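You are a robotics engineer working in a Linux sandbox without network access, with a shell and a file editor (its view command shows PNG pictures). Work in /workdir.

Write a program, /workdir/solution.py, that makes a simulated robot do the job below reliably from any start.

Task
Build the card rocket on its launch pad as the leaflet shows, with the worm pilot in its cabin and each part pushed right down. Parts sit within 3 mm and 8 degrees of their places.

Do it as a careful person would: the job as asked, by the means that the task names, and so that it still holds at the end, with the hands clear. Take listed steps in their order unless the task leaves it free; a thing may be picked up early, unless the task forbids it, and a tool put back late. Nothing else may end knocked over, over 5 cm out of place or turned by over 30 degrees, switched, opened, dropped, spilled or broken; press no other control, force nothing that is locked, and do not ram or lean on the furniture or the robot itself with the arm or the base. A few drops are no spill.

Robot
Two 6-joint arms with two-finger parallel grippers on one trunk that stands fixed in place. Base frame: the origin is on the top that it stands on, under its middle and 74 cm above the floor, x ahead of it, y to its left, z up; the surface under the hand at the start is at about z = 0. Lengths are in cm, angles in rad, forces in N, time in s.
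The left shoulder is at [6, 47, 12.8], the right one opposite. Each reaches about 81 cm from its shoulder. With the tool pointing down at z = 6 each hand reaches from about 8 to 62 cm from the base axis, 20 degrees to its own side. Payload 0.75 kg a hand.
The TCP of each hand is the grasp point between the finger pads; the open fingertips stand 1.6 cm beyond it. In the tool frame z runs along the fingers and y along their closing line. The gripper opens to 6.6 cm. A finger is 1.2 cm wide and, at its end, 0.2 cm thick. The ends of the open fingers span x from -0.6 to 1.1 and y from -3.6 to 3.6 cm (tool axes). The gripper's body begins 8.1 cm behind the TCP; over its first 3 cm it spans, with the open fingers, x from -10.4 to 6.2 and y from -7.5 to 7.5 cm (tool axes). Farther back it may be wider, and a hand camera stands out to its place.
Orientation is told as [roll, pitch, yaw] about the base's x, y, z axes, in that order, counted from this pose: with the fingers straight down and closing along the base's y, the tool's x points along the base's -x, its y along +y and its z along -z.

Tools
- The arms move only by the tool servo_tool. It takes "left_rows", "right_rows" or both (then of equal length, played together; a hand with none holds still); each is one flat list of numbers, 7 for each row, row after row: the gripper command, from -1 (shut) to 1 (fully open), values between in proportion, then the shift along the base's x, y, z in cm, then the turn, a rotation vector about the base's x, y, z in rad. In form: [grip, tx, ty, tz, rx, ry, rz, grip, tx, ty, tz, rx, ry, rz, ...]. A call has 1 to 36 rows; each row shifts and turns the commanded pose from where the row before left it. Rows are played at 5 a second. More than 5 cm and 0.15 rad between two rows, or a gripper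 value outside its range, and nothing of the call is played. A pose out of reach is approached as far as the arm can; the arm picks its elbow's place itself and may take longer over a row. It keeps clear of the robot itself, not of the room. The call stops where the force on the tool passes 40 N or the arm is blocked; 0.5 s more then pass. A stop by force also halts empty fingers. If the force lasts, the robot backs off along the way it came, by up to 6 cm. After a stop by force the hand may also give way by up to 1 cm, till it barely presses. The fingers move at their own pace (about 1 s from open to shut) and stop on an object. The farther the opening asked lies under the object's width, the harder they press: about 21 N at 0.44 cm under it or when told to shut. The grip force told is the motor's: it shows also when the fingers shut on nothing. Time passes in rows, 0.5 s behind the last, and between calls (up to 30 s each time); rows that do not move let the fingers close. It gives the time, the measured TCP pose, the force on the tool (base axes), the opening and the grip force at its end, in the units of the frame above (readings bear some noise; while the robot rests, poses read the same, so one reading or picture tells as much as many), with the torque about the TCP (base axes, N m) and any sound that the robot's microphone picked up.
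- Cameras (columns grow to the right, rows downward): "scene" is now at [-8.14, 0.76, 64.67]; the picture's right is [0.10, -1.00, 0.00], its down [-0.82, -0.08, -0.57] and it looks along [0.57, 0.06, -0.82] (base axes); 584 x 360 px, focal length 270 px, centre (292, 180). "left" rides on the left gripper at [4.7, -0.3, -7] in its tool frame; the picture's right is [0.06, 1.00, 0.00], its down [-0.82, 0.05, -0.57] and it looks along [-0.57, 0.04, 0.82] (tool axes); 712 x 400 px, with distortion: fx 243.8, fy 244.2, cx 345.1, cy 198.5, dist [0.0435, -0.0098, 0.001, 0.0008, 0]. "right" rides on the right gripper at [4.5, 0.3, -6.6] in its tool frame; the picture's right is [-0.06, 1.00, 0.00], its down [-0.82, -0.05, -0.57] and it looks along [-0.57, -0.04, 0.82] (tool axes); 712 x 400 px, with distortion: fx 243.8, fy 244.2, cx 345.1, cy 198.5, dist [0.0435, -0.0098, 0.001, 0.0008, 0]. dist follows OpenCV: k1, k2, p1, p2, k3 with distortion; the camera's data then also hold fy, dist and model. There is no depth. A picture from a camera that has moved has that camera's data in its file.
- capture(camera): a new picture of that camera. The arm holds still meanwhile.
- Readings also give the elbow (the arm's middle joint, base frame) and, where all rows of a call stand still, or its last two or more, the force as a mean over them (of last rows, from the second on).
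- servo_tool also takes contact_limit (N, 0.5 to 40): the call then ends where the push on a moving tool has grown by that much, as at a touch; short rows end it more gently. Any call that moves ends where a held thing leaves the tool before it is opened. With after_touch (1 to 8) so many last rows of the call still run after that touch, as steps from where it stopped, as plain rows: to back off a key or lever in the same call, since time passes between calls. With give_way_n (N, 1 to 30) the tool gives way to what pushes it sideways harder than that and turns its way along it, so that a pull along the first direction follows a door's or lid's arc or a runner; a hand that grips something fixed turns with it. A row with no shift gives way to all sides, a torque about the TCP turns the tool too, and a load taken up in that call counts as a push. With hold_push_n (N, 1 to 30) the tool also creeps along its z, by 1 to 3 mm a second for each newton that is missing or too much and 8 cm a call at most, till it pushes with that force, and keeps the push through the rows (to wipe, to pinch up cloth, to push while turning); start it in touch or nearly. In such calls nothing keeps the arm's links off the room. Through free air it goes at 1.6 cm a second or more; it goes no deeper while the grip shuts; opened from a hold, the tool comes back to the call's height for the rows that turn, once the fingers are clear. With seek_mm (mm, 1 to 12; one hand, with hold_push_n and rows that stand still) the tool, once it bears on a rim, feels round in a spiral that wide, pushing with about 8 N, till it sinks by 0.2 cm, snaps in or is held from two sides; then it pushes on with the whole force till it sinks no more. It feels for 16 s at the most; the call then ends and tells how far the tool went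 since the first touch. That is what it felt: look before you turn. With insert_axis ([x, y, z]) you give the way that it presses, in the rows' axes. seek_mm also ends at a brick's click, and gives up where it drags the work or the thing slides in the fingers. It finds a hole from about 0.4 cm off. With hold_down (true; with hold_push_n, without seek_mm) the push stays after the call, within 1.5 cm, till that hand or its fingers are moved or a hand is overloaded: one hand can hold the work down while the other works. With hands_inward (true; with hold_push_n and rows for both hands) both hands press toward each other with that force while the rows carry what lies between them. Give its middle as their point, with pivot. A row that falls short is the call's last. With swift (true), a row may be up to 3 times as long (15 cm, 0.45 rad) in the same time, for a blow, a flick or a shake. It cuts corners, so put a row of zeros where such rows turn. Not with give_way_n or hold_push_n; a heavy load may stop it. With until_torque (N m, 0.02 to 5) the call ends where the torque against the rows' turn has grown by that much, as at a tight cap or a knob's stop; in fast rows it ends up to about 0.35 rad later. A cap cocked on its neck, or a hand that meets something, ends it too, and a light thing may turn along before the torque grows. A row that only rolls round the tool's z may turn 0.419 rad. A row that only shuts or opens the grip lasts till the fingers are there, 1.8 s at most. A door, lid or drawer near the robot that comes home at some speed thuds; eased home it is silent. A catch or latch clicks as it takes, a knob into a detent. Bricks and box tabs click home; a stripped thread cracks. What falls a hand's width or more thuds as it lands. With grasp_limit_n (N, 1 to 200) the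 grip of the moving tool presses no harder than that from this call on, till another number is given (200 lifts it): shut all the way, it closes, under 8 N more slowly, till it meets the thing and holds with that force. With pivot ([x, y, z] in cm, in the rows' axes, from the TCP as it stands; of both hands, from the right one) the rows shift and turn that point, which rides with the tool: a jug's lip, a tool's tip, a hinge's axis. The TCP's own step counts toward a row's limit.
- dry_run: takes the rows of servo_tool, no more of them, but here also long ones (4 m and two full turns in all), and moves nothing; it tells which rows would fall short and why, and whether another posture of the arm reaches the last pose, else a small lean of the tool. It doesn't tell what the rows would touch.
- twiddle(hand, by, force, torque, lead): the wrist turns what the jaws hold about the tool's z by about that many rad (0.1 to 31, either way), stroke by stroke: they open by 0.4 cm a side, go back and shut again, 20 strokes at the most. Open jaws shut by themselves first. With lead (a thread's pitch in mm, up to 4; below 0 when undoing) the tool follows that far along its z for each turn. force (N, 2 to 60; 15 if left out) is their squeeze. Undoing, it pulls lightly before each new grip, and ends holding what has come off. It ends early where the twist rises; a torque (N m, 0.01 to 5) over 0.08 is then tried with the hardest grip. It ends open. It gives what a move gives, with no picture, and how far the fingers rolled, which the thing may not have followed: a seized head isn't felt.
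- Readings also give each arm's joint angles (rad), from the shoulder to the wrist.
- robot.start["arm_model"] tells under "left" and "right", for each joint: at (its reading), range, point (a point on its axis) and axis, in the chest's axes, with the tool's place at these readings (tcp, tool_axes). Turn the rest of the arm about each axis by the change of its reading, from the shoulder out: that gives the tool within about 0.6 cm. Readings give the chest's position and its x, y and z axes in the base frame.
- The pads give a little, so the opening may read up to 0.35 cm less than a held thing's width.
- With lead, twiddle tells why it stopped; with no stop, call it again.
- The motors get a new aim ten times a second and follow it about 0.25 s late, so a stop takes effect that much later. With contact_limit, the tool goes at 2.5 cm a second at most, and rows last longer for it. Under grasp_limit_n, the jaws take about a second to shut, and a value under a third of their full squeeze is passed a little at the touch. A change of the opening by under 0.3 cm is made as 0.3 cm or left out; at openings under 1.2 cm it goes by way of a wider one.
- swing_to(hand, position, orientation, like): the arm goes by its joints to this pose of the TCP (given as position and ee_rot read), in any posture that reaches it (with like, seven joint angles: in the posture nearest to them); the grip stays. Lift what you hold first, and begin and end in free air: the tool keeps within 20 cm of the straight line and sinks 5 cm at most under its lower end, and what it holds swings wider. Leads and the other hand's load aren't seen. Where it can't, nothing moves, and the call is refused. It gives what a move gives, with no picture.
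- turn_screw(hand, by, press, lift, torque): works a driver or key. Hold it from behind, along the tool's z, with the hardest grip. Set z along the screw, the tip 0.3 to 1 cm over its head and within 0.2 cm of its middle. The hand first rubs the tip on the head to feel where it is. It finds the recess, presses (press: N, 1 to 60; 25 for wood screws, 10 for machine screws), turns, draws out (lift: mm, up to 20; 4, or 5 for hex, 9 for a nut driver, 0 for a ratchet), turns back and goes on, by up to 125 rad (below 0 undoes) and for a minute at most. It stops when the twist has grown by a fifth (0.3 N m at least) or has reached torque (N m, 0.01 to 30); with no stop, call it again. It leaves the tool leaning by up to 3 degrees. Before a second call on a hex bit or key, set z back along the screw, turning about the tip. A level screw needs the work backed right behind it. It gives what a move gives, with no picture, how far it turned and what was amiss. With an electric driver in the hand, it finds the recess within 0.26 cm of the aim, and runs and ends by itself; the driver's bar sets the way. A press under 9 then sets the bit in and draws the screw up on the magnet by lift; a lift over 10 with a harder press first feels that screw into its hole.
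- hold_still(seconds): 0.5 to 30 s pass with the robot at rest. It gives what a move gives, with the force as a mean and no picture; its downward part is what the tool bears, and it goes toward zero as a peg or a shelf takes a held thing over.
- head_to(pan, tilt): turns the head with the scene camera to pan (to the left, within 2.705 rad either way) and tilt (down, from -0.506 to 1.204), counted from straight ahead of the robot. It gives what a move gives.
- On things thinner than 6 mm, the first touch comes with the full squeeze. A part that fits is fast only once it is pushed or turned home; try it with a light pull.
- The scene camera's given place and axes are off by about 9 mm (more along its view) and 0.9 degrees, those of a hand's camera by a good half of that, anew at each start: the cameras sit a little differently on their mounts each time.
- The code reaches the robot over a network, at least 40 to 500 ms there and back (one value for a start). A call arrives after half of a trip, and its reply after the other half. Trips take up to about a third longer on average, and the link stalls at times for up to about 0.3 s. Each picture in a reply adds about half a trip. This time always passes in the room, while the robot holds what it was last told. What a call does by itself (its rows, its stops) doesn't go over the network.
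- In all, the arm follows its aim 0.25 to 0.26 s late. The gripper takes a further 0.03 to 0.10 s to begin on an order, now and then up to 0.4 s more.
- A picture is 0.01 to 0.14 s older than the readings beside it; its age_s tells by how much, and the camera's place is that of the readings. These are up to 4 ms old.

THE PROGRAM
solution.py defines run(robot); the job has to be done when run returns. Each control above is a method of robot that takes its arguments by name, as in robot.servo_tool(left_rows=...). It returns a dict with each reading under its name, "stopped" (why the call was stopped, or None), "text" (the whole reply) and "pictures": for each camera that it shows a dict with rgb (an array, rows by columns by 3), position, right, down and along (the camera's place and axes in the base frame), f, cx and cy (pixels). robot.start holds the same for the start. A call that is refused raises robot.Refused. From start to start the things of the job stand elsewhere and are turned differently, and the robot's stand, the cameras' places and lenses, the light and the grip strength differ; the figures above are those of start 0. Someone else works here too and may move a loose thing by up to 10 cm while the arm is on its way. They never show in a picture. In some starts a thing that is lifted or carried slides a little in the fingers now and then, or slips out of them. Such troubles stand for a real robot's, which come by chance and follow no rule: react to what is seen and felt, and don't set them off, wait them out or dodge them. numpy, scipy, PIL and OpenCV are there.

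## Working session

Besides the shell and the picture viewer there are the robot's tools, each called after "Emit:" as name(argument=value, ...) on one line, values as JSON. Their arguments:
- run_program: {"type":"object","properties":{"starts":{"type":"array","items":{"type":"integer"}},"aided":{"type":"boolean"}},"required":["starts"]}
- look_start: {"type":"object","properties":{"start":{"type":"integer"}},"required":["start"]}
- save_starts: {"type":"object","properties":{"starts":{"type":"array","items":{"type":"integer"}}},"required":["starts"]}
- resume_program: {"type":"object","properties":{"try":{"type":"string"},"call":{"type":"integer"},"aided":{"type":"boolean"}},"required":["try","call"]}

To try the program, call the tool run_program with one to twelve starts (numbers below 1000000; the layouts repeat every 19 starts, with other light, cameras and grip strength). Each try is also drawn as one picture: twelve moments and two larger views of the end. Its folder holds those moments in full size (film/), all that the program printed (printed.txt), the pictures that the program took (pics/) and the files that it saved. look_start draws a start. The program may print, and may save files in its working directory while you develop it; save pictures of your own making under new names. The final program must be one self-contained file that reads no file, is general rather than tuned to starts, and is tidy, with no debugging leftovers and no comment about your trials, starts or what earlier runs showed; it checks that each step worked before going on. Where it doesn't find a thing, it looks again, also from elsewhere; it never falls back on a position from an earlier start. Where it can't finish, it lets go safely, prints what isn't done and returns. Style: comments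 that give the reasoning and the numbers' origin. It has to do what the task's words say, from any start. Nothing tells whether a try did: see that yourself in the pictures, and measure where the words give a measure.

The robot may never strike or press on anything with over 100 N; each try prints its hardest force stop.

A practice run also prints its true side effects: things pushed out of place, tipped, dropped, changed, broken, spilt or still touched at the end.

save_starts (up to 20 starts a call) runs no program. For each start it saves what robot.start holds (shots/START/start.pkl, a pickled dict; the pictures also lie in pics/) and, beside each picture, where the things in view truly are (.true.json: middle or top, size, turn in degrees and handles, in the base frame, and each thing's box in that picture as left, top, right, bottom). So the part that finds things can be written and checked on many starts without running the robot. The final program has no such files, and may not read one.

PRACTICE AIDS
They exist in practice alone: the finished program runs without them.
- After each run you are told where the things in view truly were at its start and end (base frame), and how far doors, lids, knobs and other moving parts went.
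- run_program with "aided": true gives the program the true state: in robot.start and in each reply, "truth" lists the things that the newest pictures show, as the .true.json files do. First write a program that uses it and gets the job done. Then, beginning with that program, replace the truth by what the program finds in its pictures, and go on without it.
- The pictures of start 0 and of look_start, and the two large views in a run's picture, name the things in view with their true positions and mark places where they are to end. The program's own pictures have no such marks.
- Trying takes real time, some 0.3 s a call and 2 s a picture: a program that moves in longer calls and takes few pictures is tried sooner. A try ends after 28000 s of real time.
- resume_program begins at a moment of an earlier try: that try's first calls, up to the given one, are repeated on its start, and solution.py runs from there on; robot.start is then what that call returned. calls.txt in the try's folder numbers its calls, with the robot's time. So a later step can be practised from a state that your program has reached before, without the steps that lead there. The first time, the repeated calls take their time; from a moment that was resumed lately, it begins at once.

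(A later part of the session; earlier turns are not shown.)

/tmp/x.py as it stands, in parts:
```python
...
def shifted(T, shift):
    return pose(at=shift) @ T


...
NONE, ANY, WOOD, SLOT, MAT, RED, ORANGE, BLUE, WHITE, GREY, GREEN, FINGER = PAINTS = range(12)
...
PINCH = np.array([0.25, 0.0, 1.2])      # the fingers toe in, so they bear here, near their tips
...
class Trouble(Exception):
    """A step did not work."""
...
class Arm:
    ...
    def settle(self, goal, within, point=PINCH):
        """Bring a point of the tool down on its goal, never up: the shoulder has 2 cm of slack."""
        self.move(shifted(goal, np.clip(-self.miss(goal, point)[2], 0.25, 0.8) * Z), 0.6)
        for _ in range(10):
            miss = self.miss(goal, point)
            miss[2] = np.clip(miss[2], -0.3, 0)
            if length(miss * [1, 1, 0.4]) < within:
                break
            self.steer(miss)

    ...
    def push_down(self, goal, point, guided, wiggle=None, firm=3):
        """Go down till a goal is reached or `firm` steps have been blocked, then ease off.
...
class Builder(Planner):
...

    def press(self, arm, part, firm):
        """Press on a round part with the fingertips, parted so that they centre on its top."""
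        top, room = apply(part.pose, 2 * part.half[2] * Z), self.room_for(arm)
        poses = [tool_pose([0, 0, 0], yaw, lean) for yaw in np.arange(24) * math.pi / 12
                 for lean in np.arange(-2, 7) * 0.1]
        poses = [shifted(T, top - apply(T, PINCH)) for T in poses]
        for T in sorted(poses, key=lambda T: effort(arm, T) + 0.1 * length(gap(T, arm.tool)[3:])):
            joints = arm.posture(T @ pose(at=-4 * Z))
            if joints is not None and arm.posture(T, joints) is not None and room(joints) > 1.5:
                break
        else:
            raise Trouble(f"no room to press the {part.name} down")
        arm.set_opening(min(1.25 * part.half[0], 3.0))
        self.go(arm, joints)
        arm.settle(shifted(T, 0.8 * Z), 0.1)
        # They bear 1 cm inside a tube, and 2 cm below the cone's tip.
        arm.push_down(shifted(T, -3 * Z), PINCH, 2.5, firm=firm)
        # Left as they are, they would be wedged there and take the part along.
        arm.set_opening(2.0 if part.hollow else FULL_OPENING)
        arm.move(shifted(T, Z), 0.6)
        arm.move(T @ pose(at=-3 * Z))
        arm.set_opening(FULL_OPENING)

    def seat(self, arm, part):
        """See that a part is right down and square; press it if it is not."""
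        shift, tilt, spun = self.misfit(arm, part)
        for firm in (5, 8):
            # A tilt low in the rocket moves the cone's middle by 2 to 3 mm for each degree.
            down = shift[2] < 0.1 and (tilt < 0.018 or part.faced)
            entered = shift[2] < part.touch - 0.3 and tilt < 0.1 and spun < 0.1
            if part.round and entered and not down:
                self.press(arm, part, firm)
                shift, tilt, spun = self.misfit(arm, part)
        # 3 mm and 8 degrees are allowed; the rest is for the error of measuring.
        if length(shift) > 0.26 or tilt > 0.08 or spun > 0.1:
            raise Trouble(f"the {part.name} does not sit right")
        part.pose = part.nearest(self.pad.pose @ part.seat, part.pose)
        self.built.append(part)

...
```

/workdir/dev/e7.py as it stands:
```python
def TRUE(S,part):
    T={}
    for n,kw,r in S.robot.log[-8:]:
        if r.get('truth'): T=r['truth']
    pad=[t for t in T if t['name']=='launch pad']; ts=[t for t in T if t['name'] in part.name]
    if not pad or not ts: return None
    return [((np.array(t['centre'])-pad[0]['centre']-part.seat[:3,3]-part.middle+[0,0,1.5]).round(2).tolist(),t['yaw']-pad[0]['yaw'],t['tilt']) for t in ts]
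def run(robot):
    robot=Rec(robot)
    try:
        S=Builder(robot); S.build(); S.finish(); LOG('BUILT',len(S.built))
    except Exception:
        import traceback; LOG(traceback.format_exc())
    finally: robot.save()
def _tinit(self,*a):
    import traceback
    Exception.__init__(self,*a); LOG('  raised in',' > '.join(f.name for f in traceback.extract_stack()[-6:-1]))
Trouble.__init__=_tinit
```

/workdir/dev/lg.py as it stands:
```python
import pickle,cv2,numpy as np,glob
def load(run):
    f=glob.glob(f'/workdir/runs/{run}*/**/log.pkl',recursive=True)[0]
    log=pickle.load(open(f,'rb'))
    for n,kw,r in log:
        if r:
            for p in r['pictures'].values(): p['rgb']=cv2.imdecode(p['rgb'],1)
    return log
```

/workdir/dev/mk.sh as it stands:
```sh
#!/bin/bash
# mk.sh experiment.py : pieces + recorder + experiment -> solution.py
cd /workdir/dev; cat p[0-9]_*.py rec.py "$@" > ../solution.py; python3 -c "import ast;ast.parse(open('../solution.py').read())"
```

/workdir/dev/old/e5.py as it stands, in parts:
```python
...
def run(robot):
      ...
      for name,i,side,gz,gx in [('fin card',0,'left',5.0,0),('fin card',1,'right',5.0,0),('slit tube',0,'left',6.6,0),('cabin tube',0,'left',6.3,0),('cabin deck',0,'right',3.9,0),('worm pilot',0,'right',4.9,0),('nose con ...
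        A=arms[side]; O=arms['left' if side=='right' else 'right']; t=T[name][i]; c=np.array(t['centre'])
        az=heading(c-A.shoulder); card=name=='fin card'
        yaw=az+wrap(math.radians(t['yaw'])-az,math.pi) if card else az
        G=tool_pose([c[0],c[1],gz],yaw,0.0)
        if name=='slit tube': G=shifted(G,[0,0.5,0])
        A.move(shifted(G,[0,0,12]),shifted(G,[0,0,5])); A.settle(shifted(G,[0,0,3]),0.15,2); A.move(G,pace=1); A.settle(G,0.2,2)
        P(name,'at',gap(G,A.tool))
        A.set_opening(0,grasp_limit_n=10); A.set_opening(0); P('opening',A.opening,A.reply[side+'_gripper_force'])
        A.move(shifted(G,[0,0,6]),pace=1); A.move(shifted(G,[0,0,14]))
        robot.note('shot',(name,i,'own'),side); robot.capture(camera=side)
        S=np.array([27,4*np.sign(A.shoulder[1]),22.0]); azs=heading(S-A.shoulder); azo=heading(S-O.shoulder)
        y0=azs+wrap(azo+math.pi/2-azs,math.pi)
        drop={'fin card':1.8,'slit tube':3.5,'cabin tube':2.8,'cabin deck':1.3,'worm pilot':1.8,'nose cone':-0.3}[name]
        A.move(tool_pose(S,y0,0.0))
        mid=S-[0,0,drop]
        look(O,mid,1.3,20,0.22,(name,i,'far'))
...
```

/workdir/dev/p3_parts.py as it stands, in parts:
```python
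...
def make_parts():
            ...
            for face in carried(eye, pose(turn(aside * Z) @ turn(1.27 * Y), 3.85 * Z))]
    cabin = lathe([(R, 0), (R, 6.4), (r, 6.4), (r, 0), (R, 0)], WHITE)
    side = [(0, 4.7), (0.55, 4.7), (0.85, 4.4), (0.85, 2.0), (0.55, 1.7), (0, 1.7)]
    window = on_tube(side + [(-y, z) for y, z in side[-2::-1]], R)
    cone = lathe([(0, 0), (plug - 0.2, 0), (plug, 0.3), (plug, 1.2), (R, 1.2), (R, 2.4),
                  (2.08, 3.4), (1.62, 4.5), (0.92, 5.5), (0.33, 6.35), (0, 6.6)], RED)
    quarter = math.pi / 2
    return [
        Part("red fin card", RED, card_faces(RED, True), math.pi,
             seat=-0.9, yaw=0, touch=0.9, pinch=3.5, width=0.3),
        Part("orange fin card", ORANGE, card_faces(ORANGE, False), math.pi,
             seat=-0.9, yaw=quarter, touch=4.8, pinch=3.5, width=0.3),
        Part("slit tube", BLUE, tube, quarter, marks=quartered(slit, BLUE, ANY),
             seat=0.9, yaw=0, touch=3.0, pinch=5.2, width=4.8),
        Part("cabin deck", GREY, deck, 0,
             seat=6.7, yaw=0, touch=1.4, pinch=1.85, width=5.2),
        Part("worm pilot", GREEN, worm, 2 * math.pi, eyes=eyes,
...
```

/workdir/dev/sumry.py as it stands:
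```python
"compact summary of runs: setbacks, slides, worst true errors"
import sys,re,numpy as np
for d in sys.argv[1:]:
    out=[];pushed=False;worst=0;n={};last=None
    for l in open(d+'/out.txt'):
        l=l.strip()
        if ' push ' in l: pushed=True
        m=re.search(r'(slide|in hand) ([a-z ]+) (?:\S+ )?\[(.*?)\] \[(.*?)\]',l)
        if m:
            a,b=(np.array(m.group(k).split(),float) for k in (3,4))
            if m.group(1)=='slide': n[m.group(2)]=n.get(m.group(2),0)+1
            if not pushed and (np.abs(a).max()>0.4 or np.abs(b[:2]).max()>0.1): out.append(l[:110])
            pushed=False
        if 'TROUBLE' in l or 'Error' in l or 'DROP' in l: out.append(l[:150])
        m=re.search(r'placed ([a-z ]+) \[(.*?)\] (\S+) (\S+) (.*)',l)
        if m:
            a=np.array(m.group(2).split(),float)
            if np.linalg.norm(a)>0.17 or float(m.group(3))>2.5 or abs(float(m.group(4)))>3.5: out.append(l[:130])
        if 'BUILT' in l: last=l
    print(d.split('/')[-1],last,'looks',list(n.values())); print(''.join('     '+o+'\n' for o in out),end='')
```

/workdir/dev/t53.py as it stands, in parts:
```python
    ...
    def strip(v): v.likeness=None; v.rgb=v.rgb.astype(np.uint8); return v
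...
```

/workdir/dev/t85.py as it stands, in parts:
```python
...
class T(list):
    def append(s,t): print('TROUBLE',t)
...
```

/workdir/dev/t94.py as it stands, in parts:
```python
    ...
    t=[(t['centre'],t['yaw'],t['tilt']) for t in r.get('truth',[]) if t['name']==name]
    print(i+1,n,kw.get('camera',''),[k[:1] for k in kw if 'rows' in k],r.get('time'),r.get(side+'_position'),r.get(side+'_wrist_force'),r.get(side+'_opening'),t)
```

```bash
cd /workdir/dev; cat > t95.py <<'E'
"force z in the settles of picks and of other settles"
from lg import load
import glob,re,sys,pickle,numpy as np
res={'pick':[],'other':[]}; took=[]
for d in sorted(glob.glob('/workdir/runs/029*')+glob.glob('/workdir/runs/03[1-9]*')):
    try: L=[l.strip() for l in open(d+'/out.txt') if l.startswith('[')]
    except FileNotFoundError: continue
    log=pickle.load(open(d+'/log.pkl','rb')); n=lambda l:int(l[1:l.index(']')])
    for a,b in zip(L,L[1:]):
        if ' settled ' in b:
            F=[]
            for i in range(n(a),n(b)):
                nm,kw,r=log[i]
                if nm=='servo_tool':
                    s='left' if 'left_rows' in kw else 'right'; F.append(r[s+'_wrist_force'][2])
            miss=[float(x) for x in b[b.index('settled [')+9:].split(']')[0].split()]
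            res['pick' if ' hover ' in a else 'other'].append((max(F),miss[2],d[14:],n(b),F))
for k,v in res.items():
    v.sort(key=lambda e:-e[0]); print(k,len(v),np.percentile([e[0] for e in v],[50,90,99]),'miss z',np.percentile([e[1] for e in v],[0,1,10,50,90,100]))
    for e in v[:8]: print('  ',e)
E
timeout 500 python3 t95.py; cd ..; python3 - <<'E'
import glob,re
for f in sorted(glob.glob('runs/02[5-9]_*/out.txt')+glob.glob('runs/03*/out.txt')):
    L=[l.strip() for l in open(f) if ' placed ' in l or ' push ' in l or ' plan ' in l]; cur=None
    for l in L:
        if ' plan ' in l: cur=None
        elif ' placed ' in l:
            if cur: print(f[5:-8],l.split('placed ')[1][:10],' '.join(cur))
            cur=[]
        elif cur is not None:
            v=[x.split() for x in re.findall(r'\[([^\]]*)\]',l)]; cur.append('%.1f:%.0f'%(3+float(v[1][2]),float(v[3][2])))
E
```

```text
pick 295 [4.2 4.9 5.6] miss z [-0.172   -0.16606 -0.1146   0.026    0.3504   0.573  ]
   (5.9, -0.044, '032_start7613', 49, [5.9, 3.2, 3.1, 3.6])
   (5.7, -0.16, '033_start9543', 336, [5.7, 2.1, 4.2, 2.5, 4.8, 5.5])
   (5.6, 0.091, '031_start5714', 423, [3.9, 5.6, 3.9, 3.8, 4.6])
   (5.6, 0.109, '033_start9524', 327, [4.1, 0.8, 0.5, 2.7, 5.6, 4.1])
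   (5.5, -0.027, '029_start1908', 269, [3.6, 4.7, 4.2, 5.5, 4.3])
   (5.4, 0.039, '031_start5717', 395, [4.7, 4.3, 4.9, 4.6, 5.4])
   (5.3, 0.041, '032_start7615', 159, [4.5, 5.0, 5.3, 4.6, 5.0])
   (5.3, 0.006, '033_start9535', 377, [4.5, 1.5, 3.5, 4.1, 3.7, 5.3])
other 333 [3.6 5.8 7.8] miss z [-0.197   -0.16788 -0.0928   0.05     0.4134   0.91   ]
   (8.5, 0.287, '029_start1904', 456, [1.8, 8.5, 5.1, 6.1, 6.5, 6.5, 7.0])
   (8.1, 0.115, '029_start1901', 424, [-1.9, 8.1, 4.7, 4.5, 6.1])
   (8.0, 0.814, '033_start9505', 452, [-3.9, 8.0, -2.2, 4.4, 3.9, 5.6, 5.5])
   (7.8, 0.181, '029_start1906', 443, [2.1, 7.8, 5.6, 4.4, 4.1])
   (7.8, -0.01, '033_start9505', 425, [7.8, 7.5, 6.6, 6.6])
   (7.7, 0.529, '033_start9535', 478, [-0.9, 7.7, 3.5, 3.7, 5.5, 4.8, 1.4, 0.6])
   (7.4, 0.027, '029_start1903', 479, [0.3, -7.8, 6.4, 7.4, 6.3, 6.7])
   (7.4, 0.52, '031_start5714', 443, [6.9, 6.3, 7.4, 4.5, 1.7, -1.4, -1.7, -6.7, 5.8, 6.7, 5.8])
025_start1008 nose cone  -0.0:6 1.0:5 1.7:5 1.6:8 1.6:9 1.6:8 1.7:3 1.7:12 1.7:3 1.8:7
025_start1009 nose cone  0.9:4 1.2:4 1.4:5 1.5:6 1.5:4 1.6:7 1.6:2 1.6:3 1.6:2 1.7:9 1.7:12 1.7:8 2.2:2 2.2:6 2.2:7 2.6:5 3.3:5
025_start1014 nose cone  -0.3:4 0.2:4 0.8:5 1.5:5 1.7:4 1.3:4 1.3:1 1.4:0 1.5:3 1.8:13 1.8:16 1.7:10 1.9:13 2.3:18
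026_start1002 cabin tube -0.3:5 -0.1:3 0.3:7 0.7:10 0.7:13 0.9:13 0.9:13 0.9:11
026_start1005 nose cone  -0.4:6 -0.1:5 0.2:5 0.5:5 0.8:5 1.1:4 1.3:5 1.5:5 1.5:6 1.6:8 1.6:-2 1.6:6 1.7:7 1.7:3 1.7:0 1.8:8 1.8:5 1.9:8 1.9:10 1.9:17
026_start1009 nose cone  0.3:4 0.8:4 1.4:5 1.5:6 1.5:8 1.5:8 1.5:-4 1.4:0 1.4:4 1.6:4 1.8:5 2.2:6 2.6:3 2.8:5 3.3:4
028_start15 nose cone  -0.7:5 -0.0:5 0.5:6 0.7:5 1.1:5 1.2:4 1.5:5 1.6:6 1.7:7 1.7:9 1.7:3 1.7:0 1.7:-0 1.7:6 1.7:8 1.8:8
029_start1901 nose cone  -0.3:5 0.3:4 1.0:5 1.6:8 1.7:9 1.7:10 1.7:9 1.8:12 1.8:5 1.8:2 1.8:10
029_start1901 nose cone  0.5:6 1.4:6 1.6:6 1.6:8 1.7:8 1.7:9 1.7:9 1.8:1 1.8:9 1.8:8 1.8:6 1.9:7
029_start1903 nose cone  -0.6:6 -0.4:6 0.1:5 0.3:6 0.3:-2 0.5:6 0.8:5 1.1:4 1.5:5 1.7:8 1.7:8 1.7:2 1.7:2 1.7:-2 1.7:3 1.7:9 1.8:10 2.4:6 2.6:15 2.6:19 2.8:21 3.0:19
029_start1903 nose cone  -0.5:6 -0.2:6 0.1:7 0.4:6 0.7:6 1.1:6 1.2:5 1.5:5 1.7:7 1.7:8 1.7:9 1.7:5 1.7:0 1.7:6 1.8:1 1.8:8 1.8:13 1.9:17 1.9:12 2.1:15
029_start1904 nose cone  -0.0:6 0.3:6 0.5:6 0.7:6 1.1:6 1.3:6 1.5:5 1.6:8 1.7:-1 1.7:6 1.7:11 1.8:4 1.8:8 1.8:6 1.8:11
029_start1904 nose cone  1.1:6 1.4:6 1.6:5 1.8:5 1.4:5 1.5:5 1.6:-1 1.6:3 1.7:4 1.9:8 1.6:5 1.9:6 1.9:18 2.0:11 2.0:18 2.2:22 2.2:18 2.3:16 2.3:20 2.3:25
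029_start1906 cabin tube -0.5:5 0.4:6 0.6:8 0.9:11 0.9:12 1.0:14 0.9:15 0.9:11
029_start1906 nose cone  0.1:5 1.1:5 1.6:5 1.7:5 1.7:7 1.5:4 1.5:0 1.5:4 1.7:6 1.7:5 1.8:3 1.8:7 1.9:13 2.0:9 2.1:18 2.1:13
031_start3817 nose cone  -0.3:4 0.3:5 1.0:4 1.6:7 1.3:1 1.4:4 1.7:3 1.8:9 2.1:10 2.7:4 2.9:4 3.3:5
032_start7601 nose cone  0.2:5 1.4:5 1.6:6 1.6:7 1.6:9 1.7:10 1.7:10 1.7:2 1.8:12
032_start7616 nose cone  -0.1:5 0.6:5 1.4:5 1.7:7 1.7:8 1.7:9 1.7:11 1.8:10 1.8:5
032_start7616 nose cone  -0.6:5 -0.1:5 0.5:6 1.6:5 1.7:4 1.7:10 1.7:10 1.7:8 1.7:4 1.7:8 1.8:17 1.9:10 2.0:18 2.1:15
033_start9501 nose cone  0.5:5 1.5:6 1.5:6 1.6:8 1.6:9 1.6:6 1.7:7
033_start9505 nose cone  0.5:5 1.2:6 1.5:5 1.6:6 1.7:6 1.7:8 1.7:8 1.8:10 1.8:2 1.9:0 1.9:4 1.9:6 1.9:7 2.7:0 3.2:4 3.6:4
033_start9505 nose cone  0.6:6 1.4:5 1.5:6 1.5:6 1.7:5 2.0:5 2.4:4 2.9:4 2.9:5
033_start9516 nose cone  -0.4:5 0.1:5 0.3:5 0.7:5 1.4:5 1.1:6 1.5:5 1.6:5 1.5:4 1.6:3 1.7:-0 1.7:7 1.8:6 1.8:6 1.9:8 1.8:16 1.9:17 2.1:14
033_start9535 nose cone  0.3:4 1.4:6 1.6:5 1.7:7 1.7:8 1.7:9 1.8:10 1.8:10 1.8:5
033_start9535 nose cone  -0.3:5 -0.0:5 0.5:5 1.3:6 1.7:6 1.7:9 1.7:9 1.7:6 1.7:4 1.8:13 1.8:17 1.9:7 1.9:13 2.1:9 2.1:17 2.1:20 2.2:17 2.2:15 2.2:18 2.3:28 2.5:23 2.5:33
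```

```bash
cd /workdir/dev; python3 - <<'E'
def edit(f,*pairs):
    s=open(f).read()
    for old,new in pairs:
        assert s.count(old)==1,old
        s=s.replace(old,new)
    open(f,'w').write(s)
edit('p5_arm.py',('''        for _ in range(10):
            miss = self.miss(goal, point)
            miss[2] = np.clip(miss[2], -0.3, 0)
''','''        for _ in range(10):
            if self.force[2] > 12:      # the joints' friction alone reads up to 9 N
                raise Trouble(f"something is in the {self.side} hand's way")
            miss = self.miss(goal, point)
            miss[2] = np.clip(miss[2], -0.3, 0)
'''))
edit('p9_job.py',('''    def press(self, arm, part, firm):
        """Press on a round part with the fingertips, parted so that they centre on its top."""
''','''    def press(self, arm, part, height, firm):
        """Press a round part down by a height, with the fingertips parted to centre on its top."""
'''),('''        # They bear 1 cm inside a tube, and 2 cm below the cone's tip.
        arm.push_down(shifted(T, -3 * Z), PINCH, 2.5, firm=firm)
''','''        # They bear 1 cm inside a tube, and 1.7 cm below the cone's tip. Much farther on they
        # would be sliding off the cone, and tipping the rocket.
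        depth = 2.1 + height
        arm.push_down(shifted(T, -depth * Z), PINCH, depth - 0.5, firm=firm)
'''),('''            # A tilt low in the rocket moves the cone's middle by 2 to 3 mm for each degree.
            down = shift[2] < 0.1 and (tilt < 0.018 or part.faced)
''','''            # A tilt in a part that bears others moves the cone by up to 3 mm for each degree.
            down = shift[2] < 0.1 and (tilt < 0.018 or part.paint in (GREEN, RED))
'''),('self.press(arm, part, firm)','self.press(arm, part, shift[2], firm)'))
E
python3 fin.py /tmp/x.py
cat > t96.py <<'E'
"final true offsets, and the largest true tilt of a built part during the job"
import glob,pickle,numpy as np,collections,sys
C=collections.defaultdict(list)
for d in sorted(sum([glob.glob('/workdir/runs/%s*'%a) for a in sys.argv[1:]],[])):
    try: log=pickle.load(open(d+'/log.pkl','rb'))
    except FileNotFoundError: continue
    last={}; worst=(0,)
    for i,(n,kw,r) in enumerate(log):
        T={t['name']:t for t in r.get('truth',[])}
        if 'launch pad' in T:
            c=np.array(T['launch pad']['centre'])
            for k in ('slit tube','cabin deck','worm pilot','cabin tube','nose cone'):
                if k in T: last[k]=np.hypot(*(np.array(T[k]['centre'])-c)[:2])
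            t=T.get('slit tube')
            if t and last['slit tube']<1.5 and t['centre'][2]<8.9: worst=max(worst,(t['tilt'],i+1))
    for k,v in last.items(): C[k].append(round(v,2))
    if worst[0]>2 or max(last.values())>.21: print(d[14:],worst,{k:round(float(v),2) for k,v in last.items()})
for k,v in C.items(): print(k,sorted(collections.Counter(map(float,v)).items()))
E
timeout 500 python3 t96.py 025 026 028 029 031 032 033
```

```text
1926 lines
025_start1005 (2, 209) {'slit tube': 0.1, 'cabin deck': 0.14, 'worm pilot': 0.14, 'cabin tube': 0.14, 'nose cone': 26.37}
025_start1006 (2, 243) {'slit tube': 0.0, 'cabin deck': 0.1, 'worm pilot': 0.1, 'cabin tube': 0.0, 'nose cone': 32.29}
025_start1009 (4, 564) {'slit tube': 0.1, 'cabin deck': 0.1, 'worm pilot': 0.1, 'cabin tube': 0.14, 'nose cone': 0.14}
025_start1012 (3, 197) {'slit tube': 0.0, 'cabin deck': 0.14, 'worm pilot': 0.14, 'cabin tube': 0.14, 'nose cone': 0.1}
025_start1014 (1, 438) {'slit tube': 0.14, 'cabin deck': 0.22, 'worm pilot': 0.14, 'cabin tube': 0.22, 'nose cone': 0.22}
026_start1005 (3, 480) {'slit tube': 0.14, 'cabin deck': 0.14, 'worm pilot': 0.0, 'cabin tube': 0.14, 'nose cone': 0.14}
026_start1009 (4, 525) {'slit tube': 0.1, 'cabin deck': 0.2, 'worm pilot': 0.22, 'cabin tube': 0.2, 'nose cone': 0.2}
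028_start11 (1, 272) {'slit tube': 0.14, 'cabin deck': 0.14, 'worm pilot': 0.14, 'cabin tube': 0.28, 'nose cone': 25.64}
028_start15 (3, 311) {'slit tube': 0.0, 'cabin deck': 0.14, 'worm pilot': 0.14, 'cabin tube': 0.14, 'nose cone': 0.14}
028_start16 (4, 347) {'slit tube': 0.0, 'cabin deck': 0.0, 'worm pilot': 0.1, 'cabin tube': 0.0, 'nose cone': 18.33}
028_start6 (1, 199) {'slit tube': 0.14, 'cabin deck': 0.14, 'worm pilot': 19.7, 'cabin tube': 21.4, 'nose cone': 14.6}
028_start7 (1, 186) {'slit tube': 0.1, 'cabin deck': 0.1, 'worm pilot': 5.84, 'cabin tube': 25.63, 'nose cone': 17.01}
029_start1904 (3, 506) {'slit tube': 0.0, 'cabin deck': 0.0, 'worm pilot': 0.0, 'cabin tube': 0.0, 'nose cone': 0.1}
029_start1906 (3, 460) {'slit tube': 0.1, 'cabin deck': 0.1, 'worm pilot': 0.1, 'cabin tube': 0.2, 'nose cone': 0.22}
029_start1908 (1, 241) {'slit tube': 0.0, 'cabin deck': 0.0, 'worm pilot': 29.78, 'cabin tube': 25.3, 'nose cone': 17.7}
029_start1916 (3, 238) {'slit tube': 0.1, 'cabin deck': 0.1, 'worm pilot': 0.1, 'cabin tube': 0.1, 'nose cone': 0.2}
029_start1918 (3, 192) {'slit tube': 0.0, 'cabin deck': 0.1, 'worm pilot': 0.1, 'cabin tube': 0.14, 'nose cone': 0.14}
031_start3817 (4, 500) {'slit tube': 0.0, 'cabin deck': 0.1, 'worm pilot': 0.0, 'cabin tube': 0.0, 'nose cone': 0.0}
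033_start9505 (3, 469) {'slit tube': 0.0, 'cabin deck': 0.0, 'worm pilot': 0.0, 'cabin tube': 0.0, 'nose cone': 0.14}
033_start9520 (2, 197) {'slit tube': 0.1, 'cabin deck': 0.14, 'worm pilot': 0.2, 'cabin tube': 0.1, 'nose cone': 0.22}
slit tube [(0.0, 41), (0.1, 21), (0.14, 4)]
cabin deck [(0.0, 22), (0.1, 32), (0.14, 9), (0.2, 2), (0.22, 1)]
worm pilot [(0.0, 14), (0.1, 30), (0.14, 13), (0.2, 5), (0.22, 1), (5.84, 1), (19.7, 1), (29.78, 1)]
cabin tube [(0.0, 19), (0.1, 31), (0.14, 8), (0.2, 3), (0.22, 1), (0.28, 1), (21.4, 1), (25.3, 1), (25.63, 1)]
nose cone [(0.0, 7), (0.1, 25), (0.14, 17), (0.2, 7), (0.22, 3), (14.6, 1), (17.01, 1), (17.7, 1), (18.33, 1), (25.64, 1), (26.37, 1), (32.29, 1)]
```

```bash
cd /workdir/dev; ./mk.sh e7.py
cat > hazard.py <<'E'
"hazard.py RUNPREFIX... : hard pushes, pad shifts, rocket tilts, loose parts that moved while no hand held them"
import glob,pickle,numpy as np,sys
for d in sorted(sum([glob.glob('/workdir/runs/%s*'%a) for a in sys.argv[1:]],[])):
    try: log=pickle.load(open(d+'/log.pkl','rb'))
    except FileNotFoundError: continue
    L=[l.strip() for l in open(d+'/out.txt') if l.startswith('[') and ' plan ' in l or ' aside ' in l]
    def stage(i):
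        s=[l for l in L if int(l[1:l.index(']')])<=i]
        return ' '.join(s[-1].split()[1:4]) if s else '-'
    F=[];prev={};ev=[];worst=(0,0);pad0=None
    for i,(n,kw,r) in enumerate(log):
        if n=='servo_tool':
            s='left' if 'left_rows' in kw else 'right'; F.append((r[s+'_wrist_force'][2],i+1))
        T={t['name']:t for t in r.get('truth',[]) if t['name'] not in('fin card',)}
        shut=[s for s in('left','right') if r.get(s+'_gripper_force',0)>3]
        for k,t in T.items():
            c=np.array(t['centre'])
            if k in prev and n=='servo_tool':
                dd=np.linalg.norm(c-prev[k][0])
                held=any(np.linalg.norm(c-r[s+'_position'])<7 for s in shut) and k!='launch pad'
                if dd>0.55 and not held and not prev[k][1]: ev.append('%s %.1f@%d'%(k,dd,i+1))
                prev[k]=c,held
            elif k not in prev: prev[k]=c,False
        t=T.get('slit tube');p=T.get('launch pad')
        if t and p and np.hypot(*(np.array(t['centre'])-p['centre'])[:2])<1.5 and t['centre'][2]<8.9: worst=max(worst,(t['tilt'],i+1))
    f=max(F); print(d[14:],'Fz %.0f@%d %s'%(*f,stage(f[1])),'| tilt %d@%d %s'%(*worst,stage(worst[1])),'|',ev[:8])
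E
timeout 300 python3 hazard.py 032 033
```

```text
032_start7600 Fz 13@265 plan cabin deck | tilt 1@425 plan nose cone | []
032_start7601 Fz 12@446 plan nose cone | tilt 2@180 plan slit tube | []
032_start7602 Fz 12@241 plan cabin deck | tilt 2@373 plan cabin tube | []
032_start7603 Fz 16@76 plan red fin | tilt 1@356 plan cabin tube | []
032_start7606 Fz 14@261 plan cabin deck | tilt 1@257 plan cabin deck | ['nose cone 5.2@26']
032_start7610 Fz 14@77 plan red fin | tilt 2@351 plan cabin tube | []
032_start7613 Fz 14@409 plan cabin tube | tilt 1@409 plan cabin tube | ['slit tube 9.1@38', 'slit tube 0.8@47']
032_start7615 Fz 17@136 plan orange fin | tilt 2@341 plan cabin tube | ['cabin tube 5.4@296', 'cabin deck 0.7@340']
032_start7616 Fz 18@459 plan nose cone | tilt 2@360 plan cabin tube | []
032_start7617 Fz 11@395 plan nose cone | tilt 2@193 plan slit tube | []
033_start9501 Fz 14@151 plan orange fin | tilt 1@406 plan cabin tube | []
033_start9505 Fz 13@266 plan cabin deck | tilt 3@469 plan nose cone | ['cabin tube 8.4@331', 'worm pilot 0.6@466', 'cabin tube 0.6@466', 'nose cone 1.1@466', 'cabin deck 0.8@470', 'worm pilot 1.2@470', 'cabin tube 1.4@470', 'nose cone 2.5@470']
033_start9516 Fz 17@474 plan nose cone | tilt 2@477 plan nose cone | []
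033_start9517 Fz 13@131 plan orange fin | tilt 1@186 plan slit tube | []
033_start9520 Fz 15@140 plan orange fin | tilt 2@197 plan slit tube | []
033_start9524 Fz 13@219 plan slit tube | tilt 2@251 plan cabin deck | []
033_start9535 Fz 36@170 plan slit tube | tilt 2@290 plan cabin deck | ['slit tube 5.0@161', 'slit tube 0.6@162', 'slit tube 1.2@173']
033_start9536 Fz 13@71 plan red fin | tilt 1@382 plan nose cone | []
033_start9543 Fz 13@81 plan red fin | tilt 2@202 plan slit tube | []
033_start9555 Fz 14@70 plan red fin | tilt 2@188 plan slit tube | []
```

Emit:
run_program(starts=[11400,11402,11404,11407,11408,11409,11411,11412,11414,11418], aided=true)

```text
start 11400: the program ran to its end; ended at 609 s after 461 calls; force stops 0; side effects: none; picture: runs/034_start11400/film.png
truly, at the start (base frame, cm): launch pad middle [33.6, -0.2, 2.4], turned -89.0 degrees; fin card middle [20.0, 7.6, 3.6], turned -89.0 degrees; fin card middle [20.3, -8.4, 3.6], turned -89.0 degrees; slit tube middle [29.0, 25.3, 4.0], turned 72.0 degrees; cabin deck middle [43.2, -14.9, 2.7], turned -12.0 degrees; worm pilot middle [23.5, -16.3, 3.4], turned -116.0 degrees; cabin tube middle [37.4, 16.4, 4.1], turned 19.0 degrees; nose cone middle [32.4, -21.4, 4.2], turned -157.0 degrees; rocket project board middle [41.1, -0.1, 1.2], turned -89.0 degrees; rocket leaflet middle [57.0, 0.2, 14.2], turned -89.0 degrees
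truly, at the end (base frame, cm): launch pad middle [33.6, -0.2, 2.4], turned -89.0 degrees; fin card middle [33.5, -0.3, 5.4], turned -89.0 degrees; slit tube middle [33.5, -0.3, 8.4], turned 91.0 degrees; cabin deck middle [33.5, -0.3, 12.3], turned -11.0 degrees; worm pilot middle [33.5, -0.3, 15.5], turned -89.0 degrees; cabin tube middle [33.5, -0.3, 16.2], turned 1.0 degrees; nose cone middle [33.4, -0.3, 21.5], turned -128.0 degrees; blue tape gun middle [31.4, 67.7, 2.9], turned 5.0 degrees; rocket project board middle [41.1, -0.1, 1.2], turned -89.0 degrees
Setback: the fingers did not get the cabin deck.
The rocket is built.

start 11402: the program ran to its end; ended at 682 s after 489 calls; force stops 0; side effects: none; picture: runs/034_start11402/film.png
truly, at the start (base frame, cm): launch pad middle [38.7, -2.5, 2.4], turned -90.0 degrees; fin card middle [25.2, 5.5, 3.6], turned -90.0 degrees; fin card middle [25.2, -10.5, 3.6], turned -90.0 degrees; slit tube middle [32.5, 25.0, 3.6], turned 55.0 degrees; cabin deck middle [25.6, -26.6, 2.3], turned -163.0 degrees; worm pilot middle [32.4, -21.0, 3.4], turned 100.0 degrees; cabin tube middle [41.9, 14.9, 4.1], turned -101.0 degrees; nose cone middle [38.6, -23.8, 4.2], turned 101.0 degrees; rocket project board middle [46.2, -2.5, 1.2], turned -90.0 degrees; rocket leaflet middle [62.1, -2.5, 14.2], turned -90.0 degrees
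truly, at the end (base frame, cm): launch pad middle [34.8, 2.8, 2.4], turned -90.0 degrees; fin card middle [34.8, 2.8, 5.4], turned -90.0 degrees; fin card middle [34.8, 2.8, 5.4], turned 0.0 degrees; slit tube middle [34.8, 2.8, 8.4], turned 0.0 degrees; cabin deck middle [34.8, 2.8, 12.3], turned -40.0 degrees; worm pilot middle [34.8, 2.8, 15.5], turned -90.0 degrees; cabin tube middle [34.7, 2.9, 16.2], turned -90.0 degrees; nose cone middle [34.8, 2.9, 21.5], turned 133.0 degrees; blue tape gun middle [31.3, 67.7, 2.9], turned 5.0 degrees; rocket project board middle [46.2, -2.5, 1.2], turned -90.0 degrees
Setback: the rocket is no longer where it was.
The rocket is built.

start 11404: the program ran to its end; ended at 661 s after 464 calls; force stops 0; side effects: none; picture: runs/034_start11404/film.png
truly, at the start (base frame, cm): launch pad middle [34.1, -7.7, 2.4], turned -91.0 degrees; fin card middle [20.8, 0.6, 3.6], turned -91.0 degrees; fin card middle [20.5, -15.3, 3.6], turned -91.0 degrees; slit tube middle [9.5, 7.5, 2.4], turned -2.0 degrees; cabin deck middle [37.9, -26.0, 2.7], turned 176.0 degrees; worm pilot middle [22.9, -28.7, 3.4], turned 7.0 degrees; cabin tube middle [35.6, 10.1, 4.1], turned 126.0 degrees; nose cone middle [24.6, -23.1, 4.2], turned 5.0 degrees; rocket project board middle [41.6, -7.8, 1.2], turned -91.0 degrees; rocket leaflet middle [57.5, -8.2, 14.2], turned -91.0 degrees
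truly, at the end (base frame, cm): launch pad middle [34.1, -7.7, 2.4], turned -93.0 degrees; fin card middle [34.2, -7.7, 5.4], turned -93.0 degrees; fin card middle [34.2, -7.7, 5.4], turned 178.0 degrees; slit tube middle [34.2, -7.7, 8.4], turned 88.0 degrees; cabin deck middle [34.2, -7.7, 12.3], turned -154.0 degrees; worm pilot middle [34.2, -7.8, 15.5], turned -92.0 degrees; cabin tube middle [34.2, -7.7, 16.2], turned 88.0 degrees; nose cone middle [34.2, -7.8, 21.5], turned -27.0 degrees; blue tape gun middle [26.4, 62.7, 2.9], turned 5.0 degrees; rocket project board middle [41.6, -7.8, 1.2], turned -91.0 degrees; rocket leaflet middle [57.5, -8.2, 14.2], turned -91.0 degrees
The rocket is built.

start 11407: the program ran to its end; ended at 570 s after 422 calls; force stops 0; side effects: none; picture: runs/034_start11407/film.png
truly, at the start (base frame, cm): launch pad middle [28.7, -7.5, 2.4], turned -90.0 degrees; fin card middle [15.2, 0.5, 3.6], turned -90.0 degrees; fin card middle [15.2, -15.5, 3.6], turned -90.0 degrees; slit tube middle [39.1, 18.7, 3.6], turned 3.0 degrees; cabin deck middle [30.3, -32.2, 2.2], turned 78.0 degrees; worm pilot middle [17.5, -25.9, 3.4], turned 116.0 degrees; cabin tube middle [15.9, 14.7, 4.1], turned -176.0 degrees; nose cone middle [28.2, -24.5, 4.2], turned -90.0 degrees; rocket project board middle [36.2, -7.5, 1.2], turned -90.0 degrees; rocket leaflet middle [52.1, -7.5, 14.2], turned -90.0 degrees
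truly, at the end (base frame, cm): launch pad middle [28.7, -7.5, 2.4], turned -90.0 degrees; fin card middle [28.8, -7.4, 5.4], turned -90.0 degrees; fin card middle [28.8, -7.5, 5.4], turned 180.0 degrees; slit tube middle [28.8, -7.5, 8.4], turned 0.0 degrees; cabin deck middle [28.8, -7.5, 12.3], turned -161.0 degrees; worm pilot middle [28.8, -7.6, 15.5], turned -91.0 degrees; cabin tube middle [28.8, -7.5, 16.2], turned -180.0 degrees; nose cone middle [28.9, -7.5, 21.5], turned -89.0 degrees; rocket project board middle [36.2, -7.5, 1.2], turned -90.0 degrees; blue tape gun middle [21.3, 62.7, 2.9], turned 5.0 degrees; rocket leaflet middle [52.1, -7.5, 14.2], turned -90.0 degrees
The rocket is built.

start 11408: the program ran to its end; ended at 748 s after 483 calls; force stops 0; side effects: none; picture: runs/034_start11408/film.png
truly, at the start (base frame, cm): launch pad middle [26.0, -1.2, 2.4], turned -92.0 degrees; fin card middle [12.8, 7.3, 3.6], turned -92.0 degrees; fin card middle [12.3, -8.7, 3.6], turned -92.0 degrees; slit tube middle [31.8, 13.7, 4.5], turned 74.0 degrees; cabin deck middle [34.0, -19.7, 2.7], turned 102.0 degrees; worm pilot middle [16.7, -26.4, 1.1], turned -11.0 degrees; cabin tube middle [26.4, 24.0, 3.7], turned 51.0 degrees; nose cone middle [17.2, -16.5, 4.2], turned -153.0 degrees; rocket leaflet middle [49.4, -2.0, 14.2], turned -92.0 degrees; rocket project board middle [33.5, -1.4, 1.2], turned -92.0 degrees
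truly, at the end (base frame, cm): launch pad middle [26.0, -1.3, 2.4], turned -92.0 degrees; fin card middle [26.0, -1.2, 5.4], turned -92.0 degrees; fin card middle [26.0, -1.2, 5.4], turned 178.0 degrees; slit tube middle [26.0, -1.2, 8.4], turned 88.0 degrees; cabin deck middle [26.1, -1.3, 12.3], turned 132.0 degrees; worm pilot middle [26.1, -1.4, 15.5], turned -92.0 degrees; cabin tube middle [26.1, -1.3, 16.2], turned 88.0 degrees; nose cone middle [26.0, -1.3, 21.5], turned 177.0 degrees; rocket project board middle [33.5, -1.4, 1.2], turned -92.0 degrees; rocket leaflet middle [49.4, -2.0, 14.2], turned -92.0 degrees; blue tape gun middle [21.3, 67.7, 2.9], turned 5.0 degrees
The rocket is built.

start 11409: the program ran to its end; ended at 671 s after 475 calls; force stops 0; side effects: none; picture: runs/034_start11409/film.png
truly, at the start (base frame, cm): launch pad middle [31.9, -7.8, 2.4], turned -95.0 degrees; fin card middle [19.1, 1.3, 3.6], turned -95.0 degrees; fin card middle [17.8, -14.7, 3.6], turned -95.0 degrees; slit tube middle [26.6, 12.8, 4.5], turned 53.0 degrees; cabin deck middle [16.6, -26.6, 2.7], turned -114.0 degrees; worm pilot middle [25.2, -32.9, 1.1], turned 175.0 degrees; cabin tube middle [37.5, 12.3, 4.1], turned 5.0 degrees; nose cone middle [34.7, -24.6, 4.2], turned 0.0 degrees; rocket project board middle [39.4, -8.3, 1.2], turned -95.0 degrees; rocket leaflet middle [55.2, -9.6, 14.2], turned -95.0 degrees
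truly, at the end (base frame, cm): launch pad middle [31.9, -7.8, 2.4], turned -94.0 degrees; fin card middle [31.9, -7.8, 5.4], turned -94.0 degrees; fin card middle [31.9, -7.8, 5.4], turned 176.0 degrees; slit tube middle [31.9, -7.8, 8.4], turned 86.0 degrees; cabin deck middle [31.9, -7.9, 12.3], turned -173.0 degrees; worm pilot middle [31.9, -7.9, 15.5], turned -94.0 degrees; cabin tube middle [31.9, -7.9, 16.2], turned -5.0 degrees; nose cone middle [31.9, -7.9, 21.5], turned 31.0 degrees; rocket project board middle [39.4, -8.3, 1.2], turned -95.0 degrees; blue tape gun middle [26.3, 62.7, 2.9], turned 5.0 degrees; rocket leaflet middle [55.2, -9.6, 14.2], turned -95.0 degrees
The rocket is built.

start 11411: the program ran to its end; ended at 645 s after 418 calls; force stops 0; side effects: none; picture: runs/034_start11411/film.png
truly, at the start (base frame, cm): launch pad middle [35.3, -0.1, 2.4], turned -81.0 degrees; fin card middle [20.8, 5.8, 3.6], turned -81.0 degrees; fin card middle [23.2, -10.1, 3.6], turned -81.0 degrees; slit tube middle [32.4, 25.4, 4.0], turned -177.0 degrees; cabin deck middle [46.4, -21.5, 2.7], turned 20.0 degrees; worm pilot middle [30.4, -23.7, 3.4], turned 37.0 degrees; cabin tube middle [19.9, 20.7, 4.1], turned 63.0 degrees; nose cone middle [23.1, -22.6, 4.2], turned -18.0 degrees; rocket project board middle [42.7, 1.0, 1.2], turned -81.0 degrees; rocket leaflet middle [58.4, 3.5, 14.2], turned -81.0 degrees
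truly, at the end (base frame, cm): launch pad middle [35.4, 0.0, 2.4], turned -82.0 degrees; fin card middle [35.4, 0.0, 5.4], turned -82.0 degrees; slit tube middle [35.4, 0.0, 8.4], turned -172.0 degrees; cabin deck middle [35.4, 0.0, 12.3], turned 50.0 degrees; worm pilot middle [35.4, 0.0, 15.5], turned -82.0 degrees; cabin tube middle [35.4, 0.0, 16.2], turned 98.0 degrees; nose cone middle [35.4, 0.0, 21.5], turned -19.0 degrees; blue tape gun middle [31.4, 67.7, 2.9], turned 5.0 degrees; rocket project board middle [42.8, 1.0, 1.2], turned -81.0 degrees
The rocket is built.

start 11412: the program ran to its end; ended at 527 s after 423 calls; force stops 0; side effects: none; picture: runs/034_start11412/film.png
truly, at the start (base frame, cm): launch pad middle [33.4, -1.3, 2.4], turned -81.0 degrees; fin card middle [18.8, 4.5, 3.6], turned -81.0 degrees; fin card middle [21.2, -11.3, 3.6], turned -81.0 degrees; slit tube middle [26.2, 20.0, 4.5], turned -144.0 degrees; cabin deck middle [42.4, -24.6, 2.3], turned 99.0 degrees; worm pilot middle [33.7, -16.1, 3.4], turned -175.0 degrees; cabin tube middle [27.4, 12.3, 4.1], turned -167.0 degrees; nose cone middle [34.0, -21.5, 4.2], turned 15.0 degrees; rocket project board middle [40.8, -0.2, 1.2], turned -81.0 degrees; rocket leaflet middle [56.4, 2.2, 14.2], turned -81.0 degrees
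truly, at the end (base frame, cm): launch pad middle [33.4, -1.3, 2.4], turned -81.0 degrees; fin card middle [33.4, -1.3, 5.4], turned -81.0 degrees; fin card middle [33.4, -1.3, 5.4], turned -171.0 degrees; slit tube middle [33.4, -1.3, 8.4], turned -171.0 degrees; cabin deck middle [33.3, -1.3, 12.3], turned -142.0 degrees; worm pilot middle [33.3, -1.4, 15.5], turned -80.0 degrees; cabin tube middle [33.3, -1.4, 16.2], turned -168.0 degrees; nose cone middle [33.3, -1.4, 21.5], turned 14.0 degrees; blue tape gun middle [31.4, 67.7, 2.9], turned 5.0 degrees; rocket project board middle [40.8, -0.2, 1.2], turned -81.0 degrees
The rocket is built.

start 11414: the program ran to its end; ended at 552 s after 423 calls; force stops 0; side effects: none; picture: runs/034_start11414/film.png
truly, at the start (base frame, cm): launch pad middle [28.4, 0.0, 2.4], turned -87.0 degrees; fin card middle [14.5, 7.4, 3.6], turned -87.0 degrees; fin card middle [15.3, -8.6, 3.6], turned -87.0 degrees; slit tube middle [18.1, 18.7, 4.5], turned -171.0 degrees; cabin deck middle [36.7, -19.1, 2.7], turned 91.0 degrees; worm pilot middle [18.4, -20.9, 3.4], turned 41.0 degrees; cabin tube middle [31.2, 20.2, 4.1], turned -176.0 degrees; nose cone middle [3.7, -16.6, 2.0], turned 31.0 degrees; rocket leaflet middle [51.7, 1.1, 14.2], turned -87.0 degrees; rocket project board middle [35.9, 0.4, 1.2], turned -87.0 degrees
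truly, at the end (base frame, cm): launch pad middle [28.5, 0.2, 2.4], turned -87.0 degrees; fin card middle [28.5, 0.2, 5.4], turned -87.0 degrees; fin card middle [28.5, 0.2, 5.4], turned -177.0 degrees; slit tube middle [28.5, 0.2, 8.4], turned -177.0 degrees; cabin deck middle [28.5, 0.2, 12.3], turned 121.0 degrees; worm pilot middle [28.5, 0.2, 15.5], turned -87.0 degrees; cabin tube middle [28.5, 0.2, 16.2], turned -177.0 degrees; nose cone middle [28.5, 0.2, 21.5], turned 24.0 degrees; rocket project board middle [35.9, 0.4, 1.2], turned -87.0 degrees; blue tape gun middle [21.3, 67.7, 2.9], turned 5.0 degrees; rocket leaflet middle [51.7, 1.1, 14.2], turned -87.0 degrees
The rocket is built.

start 11418: the program ran to its end; ended at 776 s after 428 calls; force stops 0; side effects: none; picture: runs/034_start11418/film.png
truly, at the start (base frame, cm): launch pad middle [33.7, -2.5, 2.4], turned -90.0 degrees; fin card middle [20.2, 5.5, 3.6], turned -90.0 degrees; fin card middle [20.2, -10.5, 3.6], turned -90.0 degrees; slit tube middle [33.0, 25.1, 3.6], turned 13.0 degrees; cabin deck middle [30.6, -26.7, 2.3], turned 173.0 degrees; worm pilot middle [25.7, -19.5, 3.4], turned -90.0 degrees; cabin tube middle [27.5, 13.5, 4.1], turned 54.0 degrees; nose cone middle [21.5, -32.4, 2.0], turned -119.0 degrees; rocket project board middle [41.2, -2.5, 1.2], turned -90.0 degrees; rocket leaflet middle [57.1, -2.5, 14.2], turned -90.0 degrees
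truly, at the end (base frame, cm): launch pad middle [33.9, -2.3, 2.4], turned -90.0 degrees; fin card middle [34.0, -2.3, 5.4], turned -90.0 degrees; slit tube middle [34.0, -2.3, 8.4], turned 0.0 degrees; cabin deck middle [34.0, -2.3, 12.3], turned -77.0 degrees; worm pilot middle [34.0, -2.3, 15.5], turned -89.0 degrees; cabin tube middle [34.0, -2.3, 16.2], turned 89.0 degrees; nose cone middle [34.0, -2.3, 21.5], turned -101.0 degrees; rocket project board middle [41.2, -2.5, 1.2], turned -90.0 degrees; blue tape gun middle [26.4, 67.7, 2.9], turned 5.0 degrees; rocket leaflet middle [57.1, -2.5, 14.2], turned -90.0 degrees
The rocket is built.
```

```bash
cd /workdir; python3 dev/sumry.py runs/034_* | cut -c1-200; cd dev; timeout 300 python3 hazard.py 034; python3 t96.py 034; grep "placed" ../runs/034_start11400/out.txt | cut -c1-160
```

```text
034_start11400 [462] BUILT 7 looks [6, 4, 3, 3, 3, 3, 3]
     [57] slide red fin card [0.178 0.005 0.717] [-0.006 -0.009 -0.002]
     [255] TROUBLE the fingers did not get the cabin deck
034_start11402 [490] BUILT 7 looks [7, 3, 3, 3, 3, 3, 3]
     [59] slide red fin card [ 0.425  0.026 -0.342] [0.006 0.003 0.001]
     [66] TROUBLE the rocket is no longer where it was
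     [77] slide red fin card [-0.333 -0.022  0.803] [-0.008 -0.012 -0.001]
034_start11404 [465] BUILT 7 looks [3, 3, 4, 3, 3, 3, 3]
034_start11407 [423] BUILT 7 looks [3, 3, 3, 4, 3, 3, 3]
034_start11408 [484] BUILT 7 looks [3, 3, 3, 3, 3, 3, 3]
     [314] in hand worm pilot 0.773 [0.18  0.013 0.152] [-0.002  0.159 -0.003] 2.16
034_start11409 [476] BUILT 7 looks [3, 3, 3, 3, 3, 3, 3]
034_start11411 [419] BUILT 7 looks [3, 3, 3, 3, 3, 4, 3]
034_start11412 [424] BUILT 7 looks [3, 3, 3, 3, 3, 3, 3]
034_start11414 [424] BUILT 7 looks [3, 3, 3, 3, 3, 3, 3]
     [309] placed worm pilot [ 0.087 -0.074 -0.043] 2.612 0.532 [([0.0, 0.0, 0.01], 0.0, 0)]
034_start11418 [429] BUILT 7 looks [3, 3, 3, 3, 3, 3, 4]
034_start11400 Fz 12@76 plan red fin | tilt 1@233 plan slit tube | ['cabin deck 7.9@249']
034_start11402 Fz 14@97 plan red fin | tilt 2@426 plan cabin tube | ['launch pad 6.6@60']
034_start11404 Fz 15@137 plan orange fin | tilt 1@292 plan cabin deck | []
034_start11407 Fz 16@78 plan red fin | tilt 2@259 plan cabin deck | []
034_start11408 Fz 11@68 plan red fin | tilt 2@248 plan cabin deck | ['cabin tube 9.8@383']
034_start11409 Fz 12@149 plan orange fin | tilt 2@253 plan cabin deck | []
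034_start11411 Fz 14@131 plan orange fin | tilt 2@246 plan cabin deck | []
034_start11412 Fz 12@252 plan cabin deck | tilt 2@190 plan slit tube | []
034_start11414 Fz 15@70 plan red fin | tilt 1@356 plan cabin tube | []
034_start11418 Fz 14@362 plan cabin tube | tilt 1@417 plan nose cone | []
034_start11400 (1, 233) {'slit tube': 0.14, 'cabin deck': 0.14, 'worm pilot': 0.14, 'cabin tube': 0.14, 'nose cone': 0.22}
slit tube [(0.0, 5), (0.1, 4), (0.14, 1)]
cabin deck [(0.0, 3), (0.1, 6), (0.14, 1)]
worm pilot [(0.0, 3), (0.1, 2), (0.14, 5)]
cabin tube [(0.0, 2), (0.1, 5), (0.14, 3)]
nose cone [(0.0, 3), (0.1, 3), (0.14, 2), (0.2, 1), (0.22, 1)]
[109] placed red fin card [-0.041  0.    -0.036] 0.234 -0.011 [([-0.1, -0.1, 0.0], 0.0, 0), ([-13.3, -8.2, -1.8], 0.0, 0)]
[180] placed orange fin card [-0.043  0.004  0.002] 0.71 0.235 [([-0.1, -0.1, 0.0], 0.0, 0), ([-0.1, 0.0, 0.0], -90.0, 0)]
[237] placed slit tube [-0.034  0.008 -0.015] 0.339 -0.637 [([-0.1, -0.1, 0.0], 180.0, 0)]
[304] placed cabin deck [-0.017 -0.011 -0.023] 0.199 0.0 [([-0.1, -0.2, -0.05], 78.0, 0)]
[355] placed worm pilot [ 0.078 -0.04  -0.041] 0.856 0.953 [([-0.1, -0.1, 0.01], 1.0, 0)]
[411] placed cabin tube [ 0.042  0.009 -0.001] 0.43 -0.071 [([-0.1, -0.2, -0.0], 90.0, 0)]
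[460] placed nose cone [-0.014 -0.021 -0.025] 0.397 0.0 [([-0.2, -0.1, 0.0], -39.0, 0)]
```

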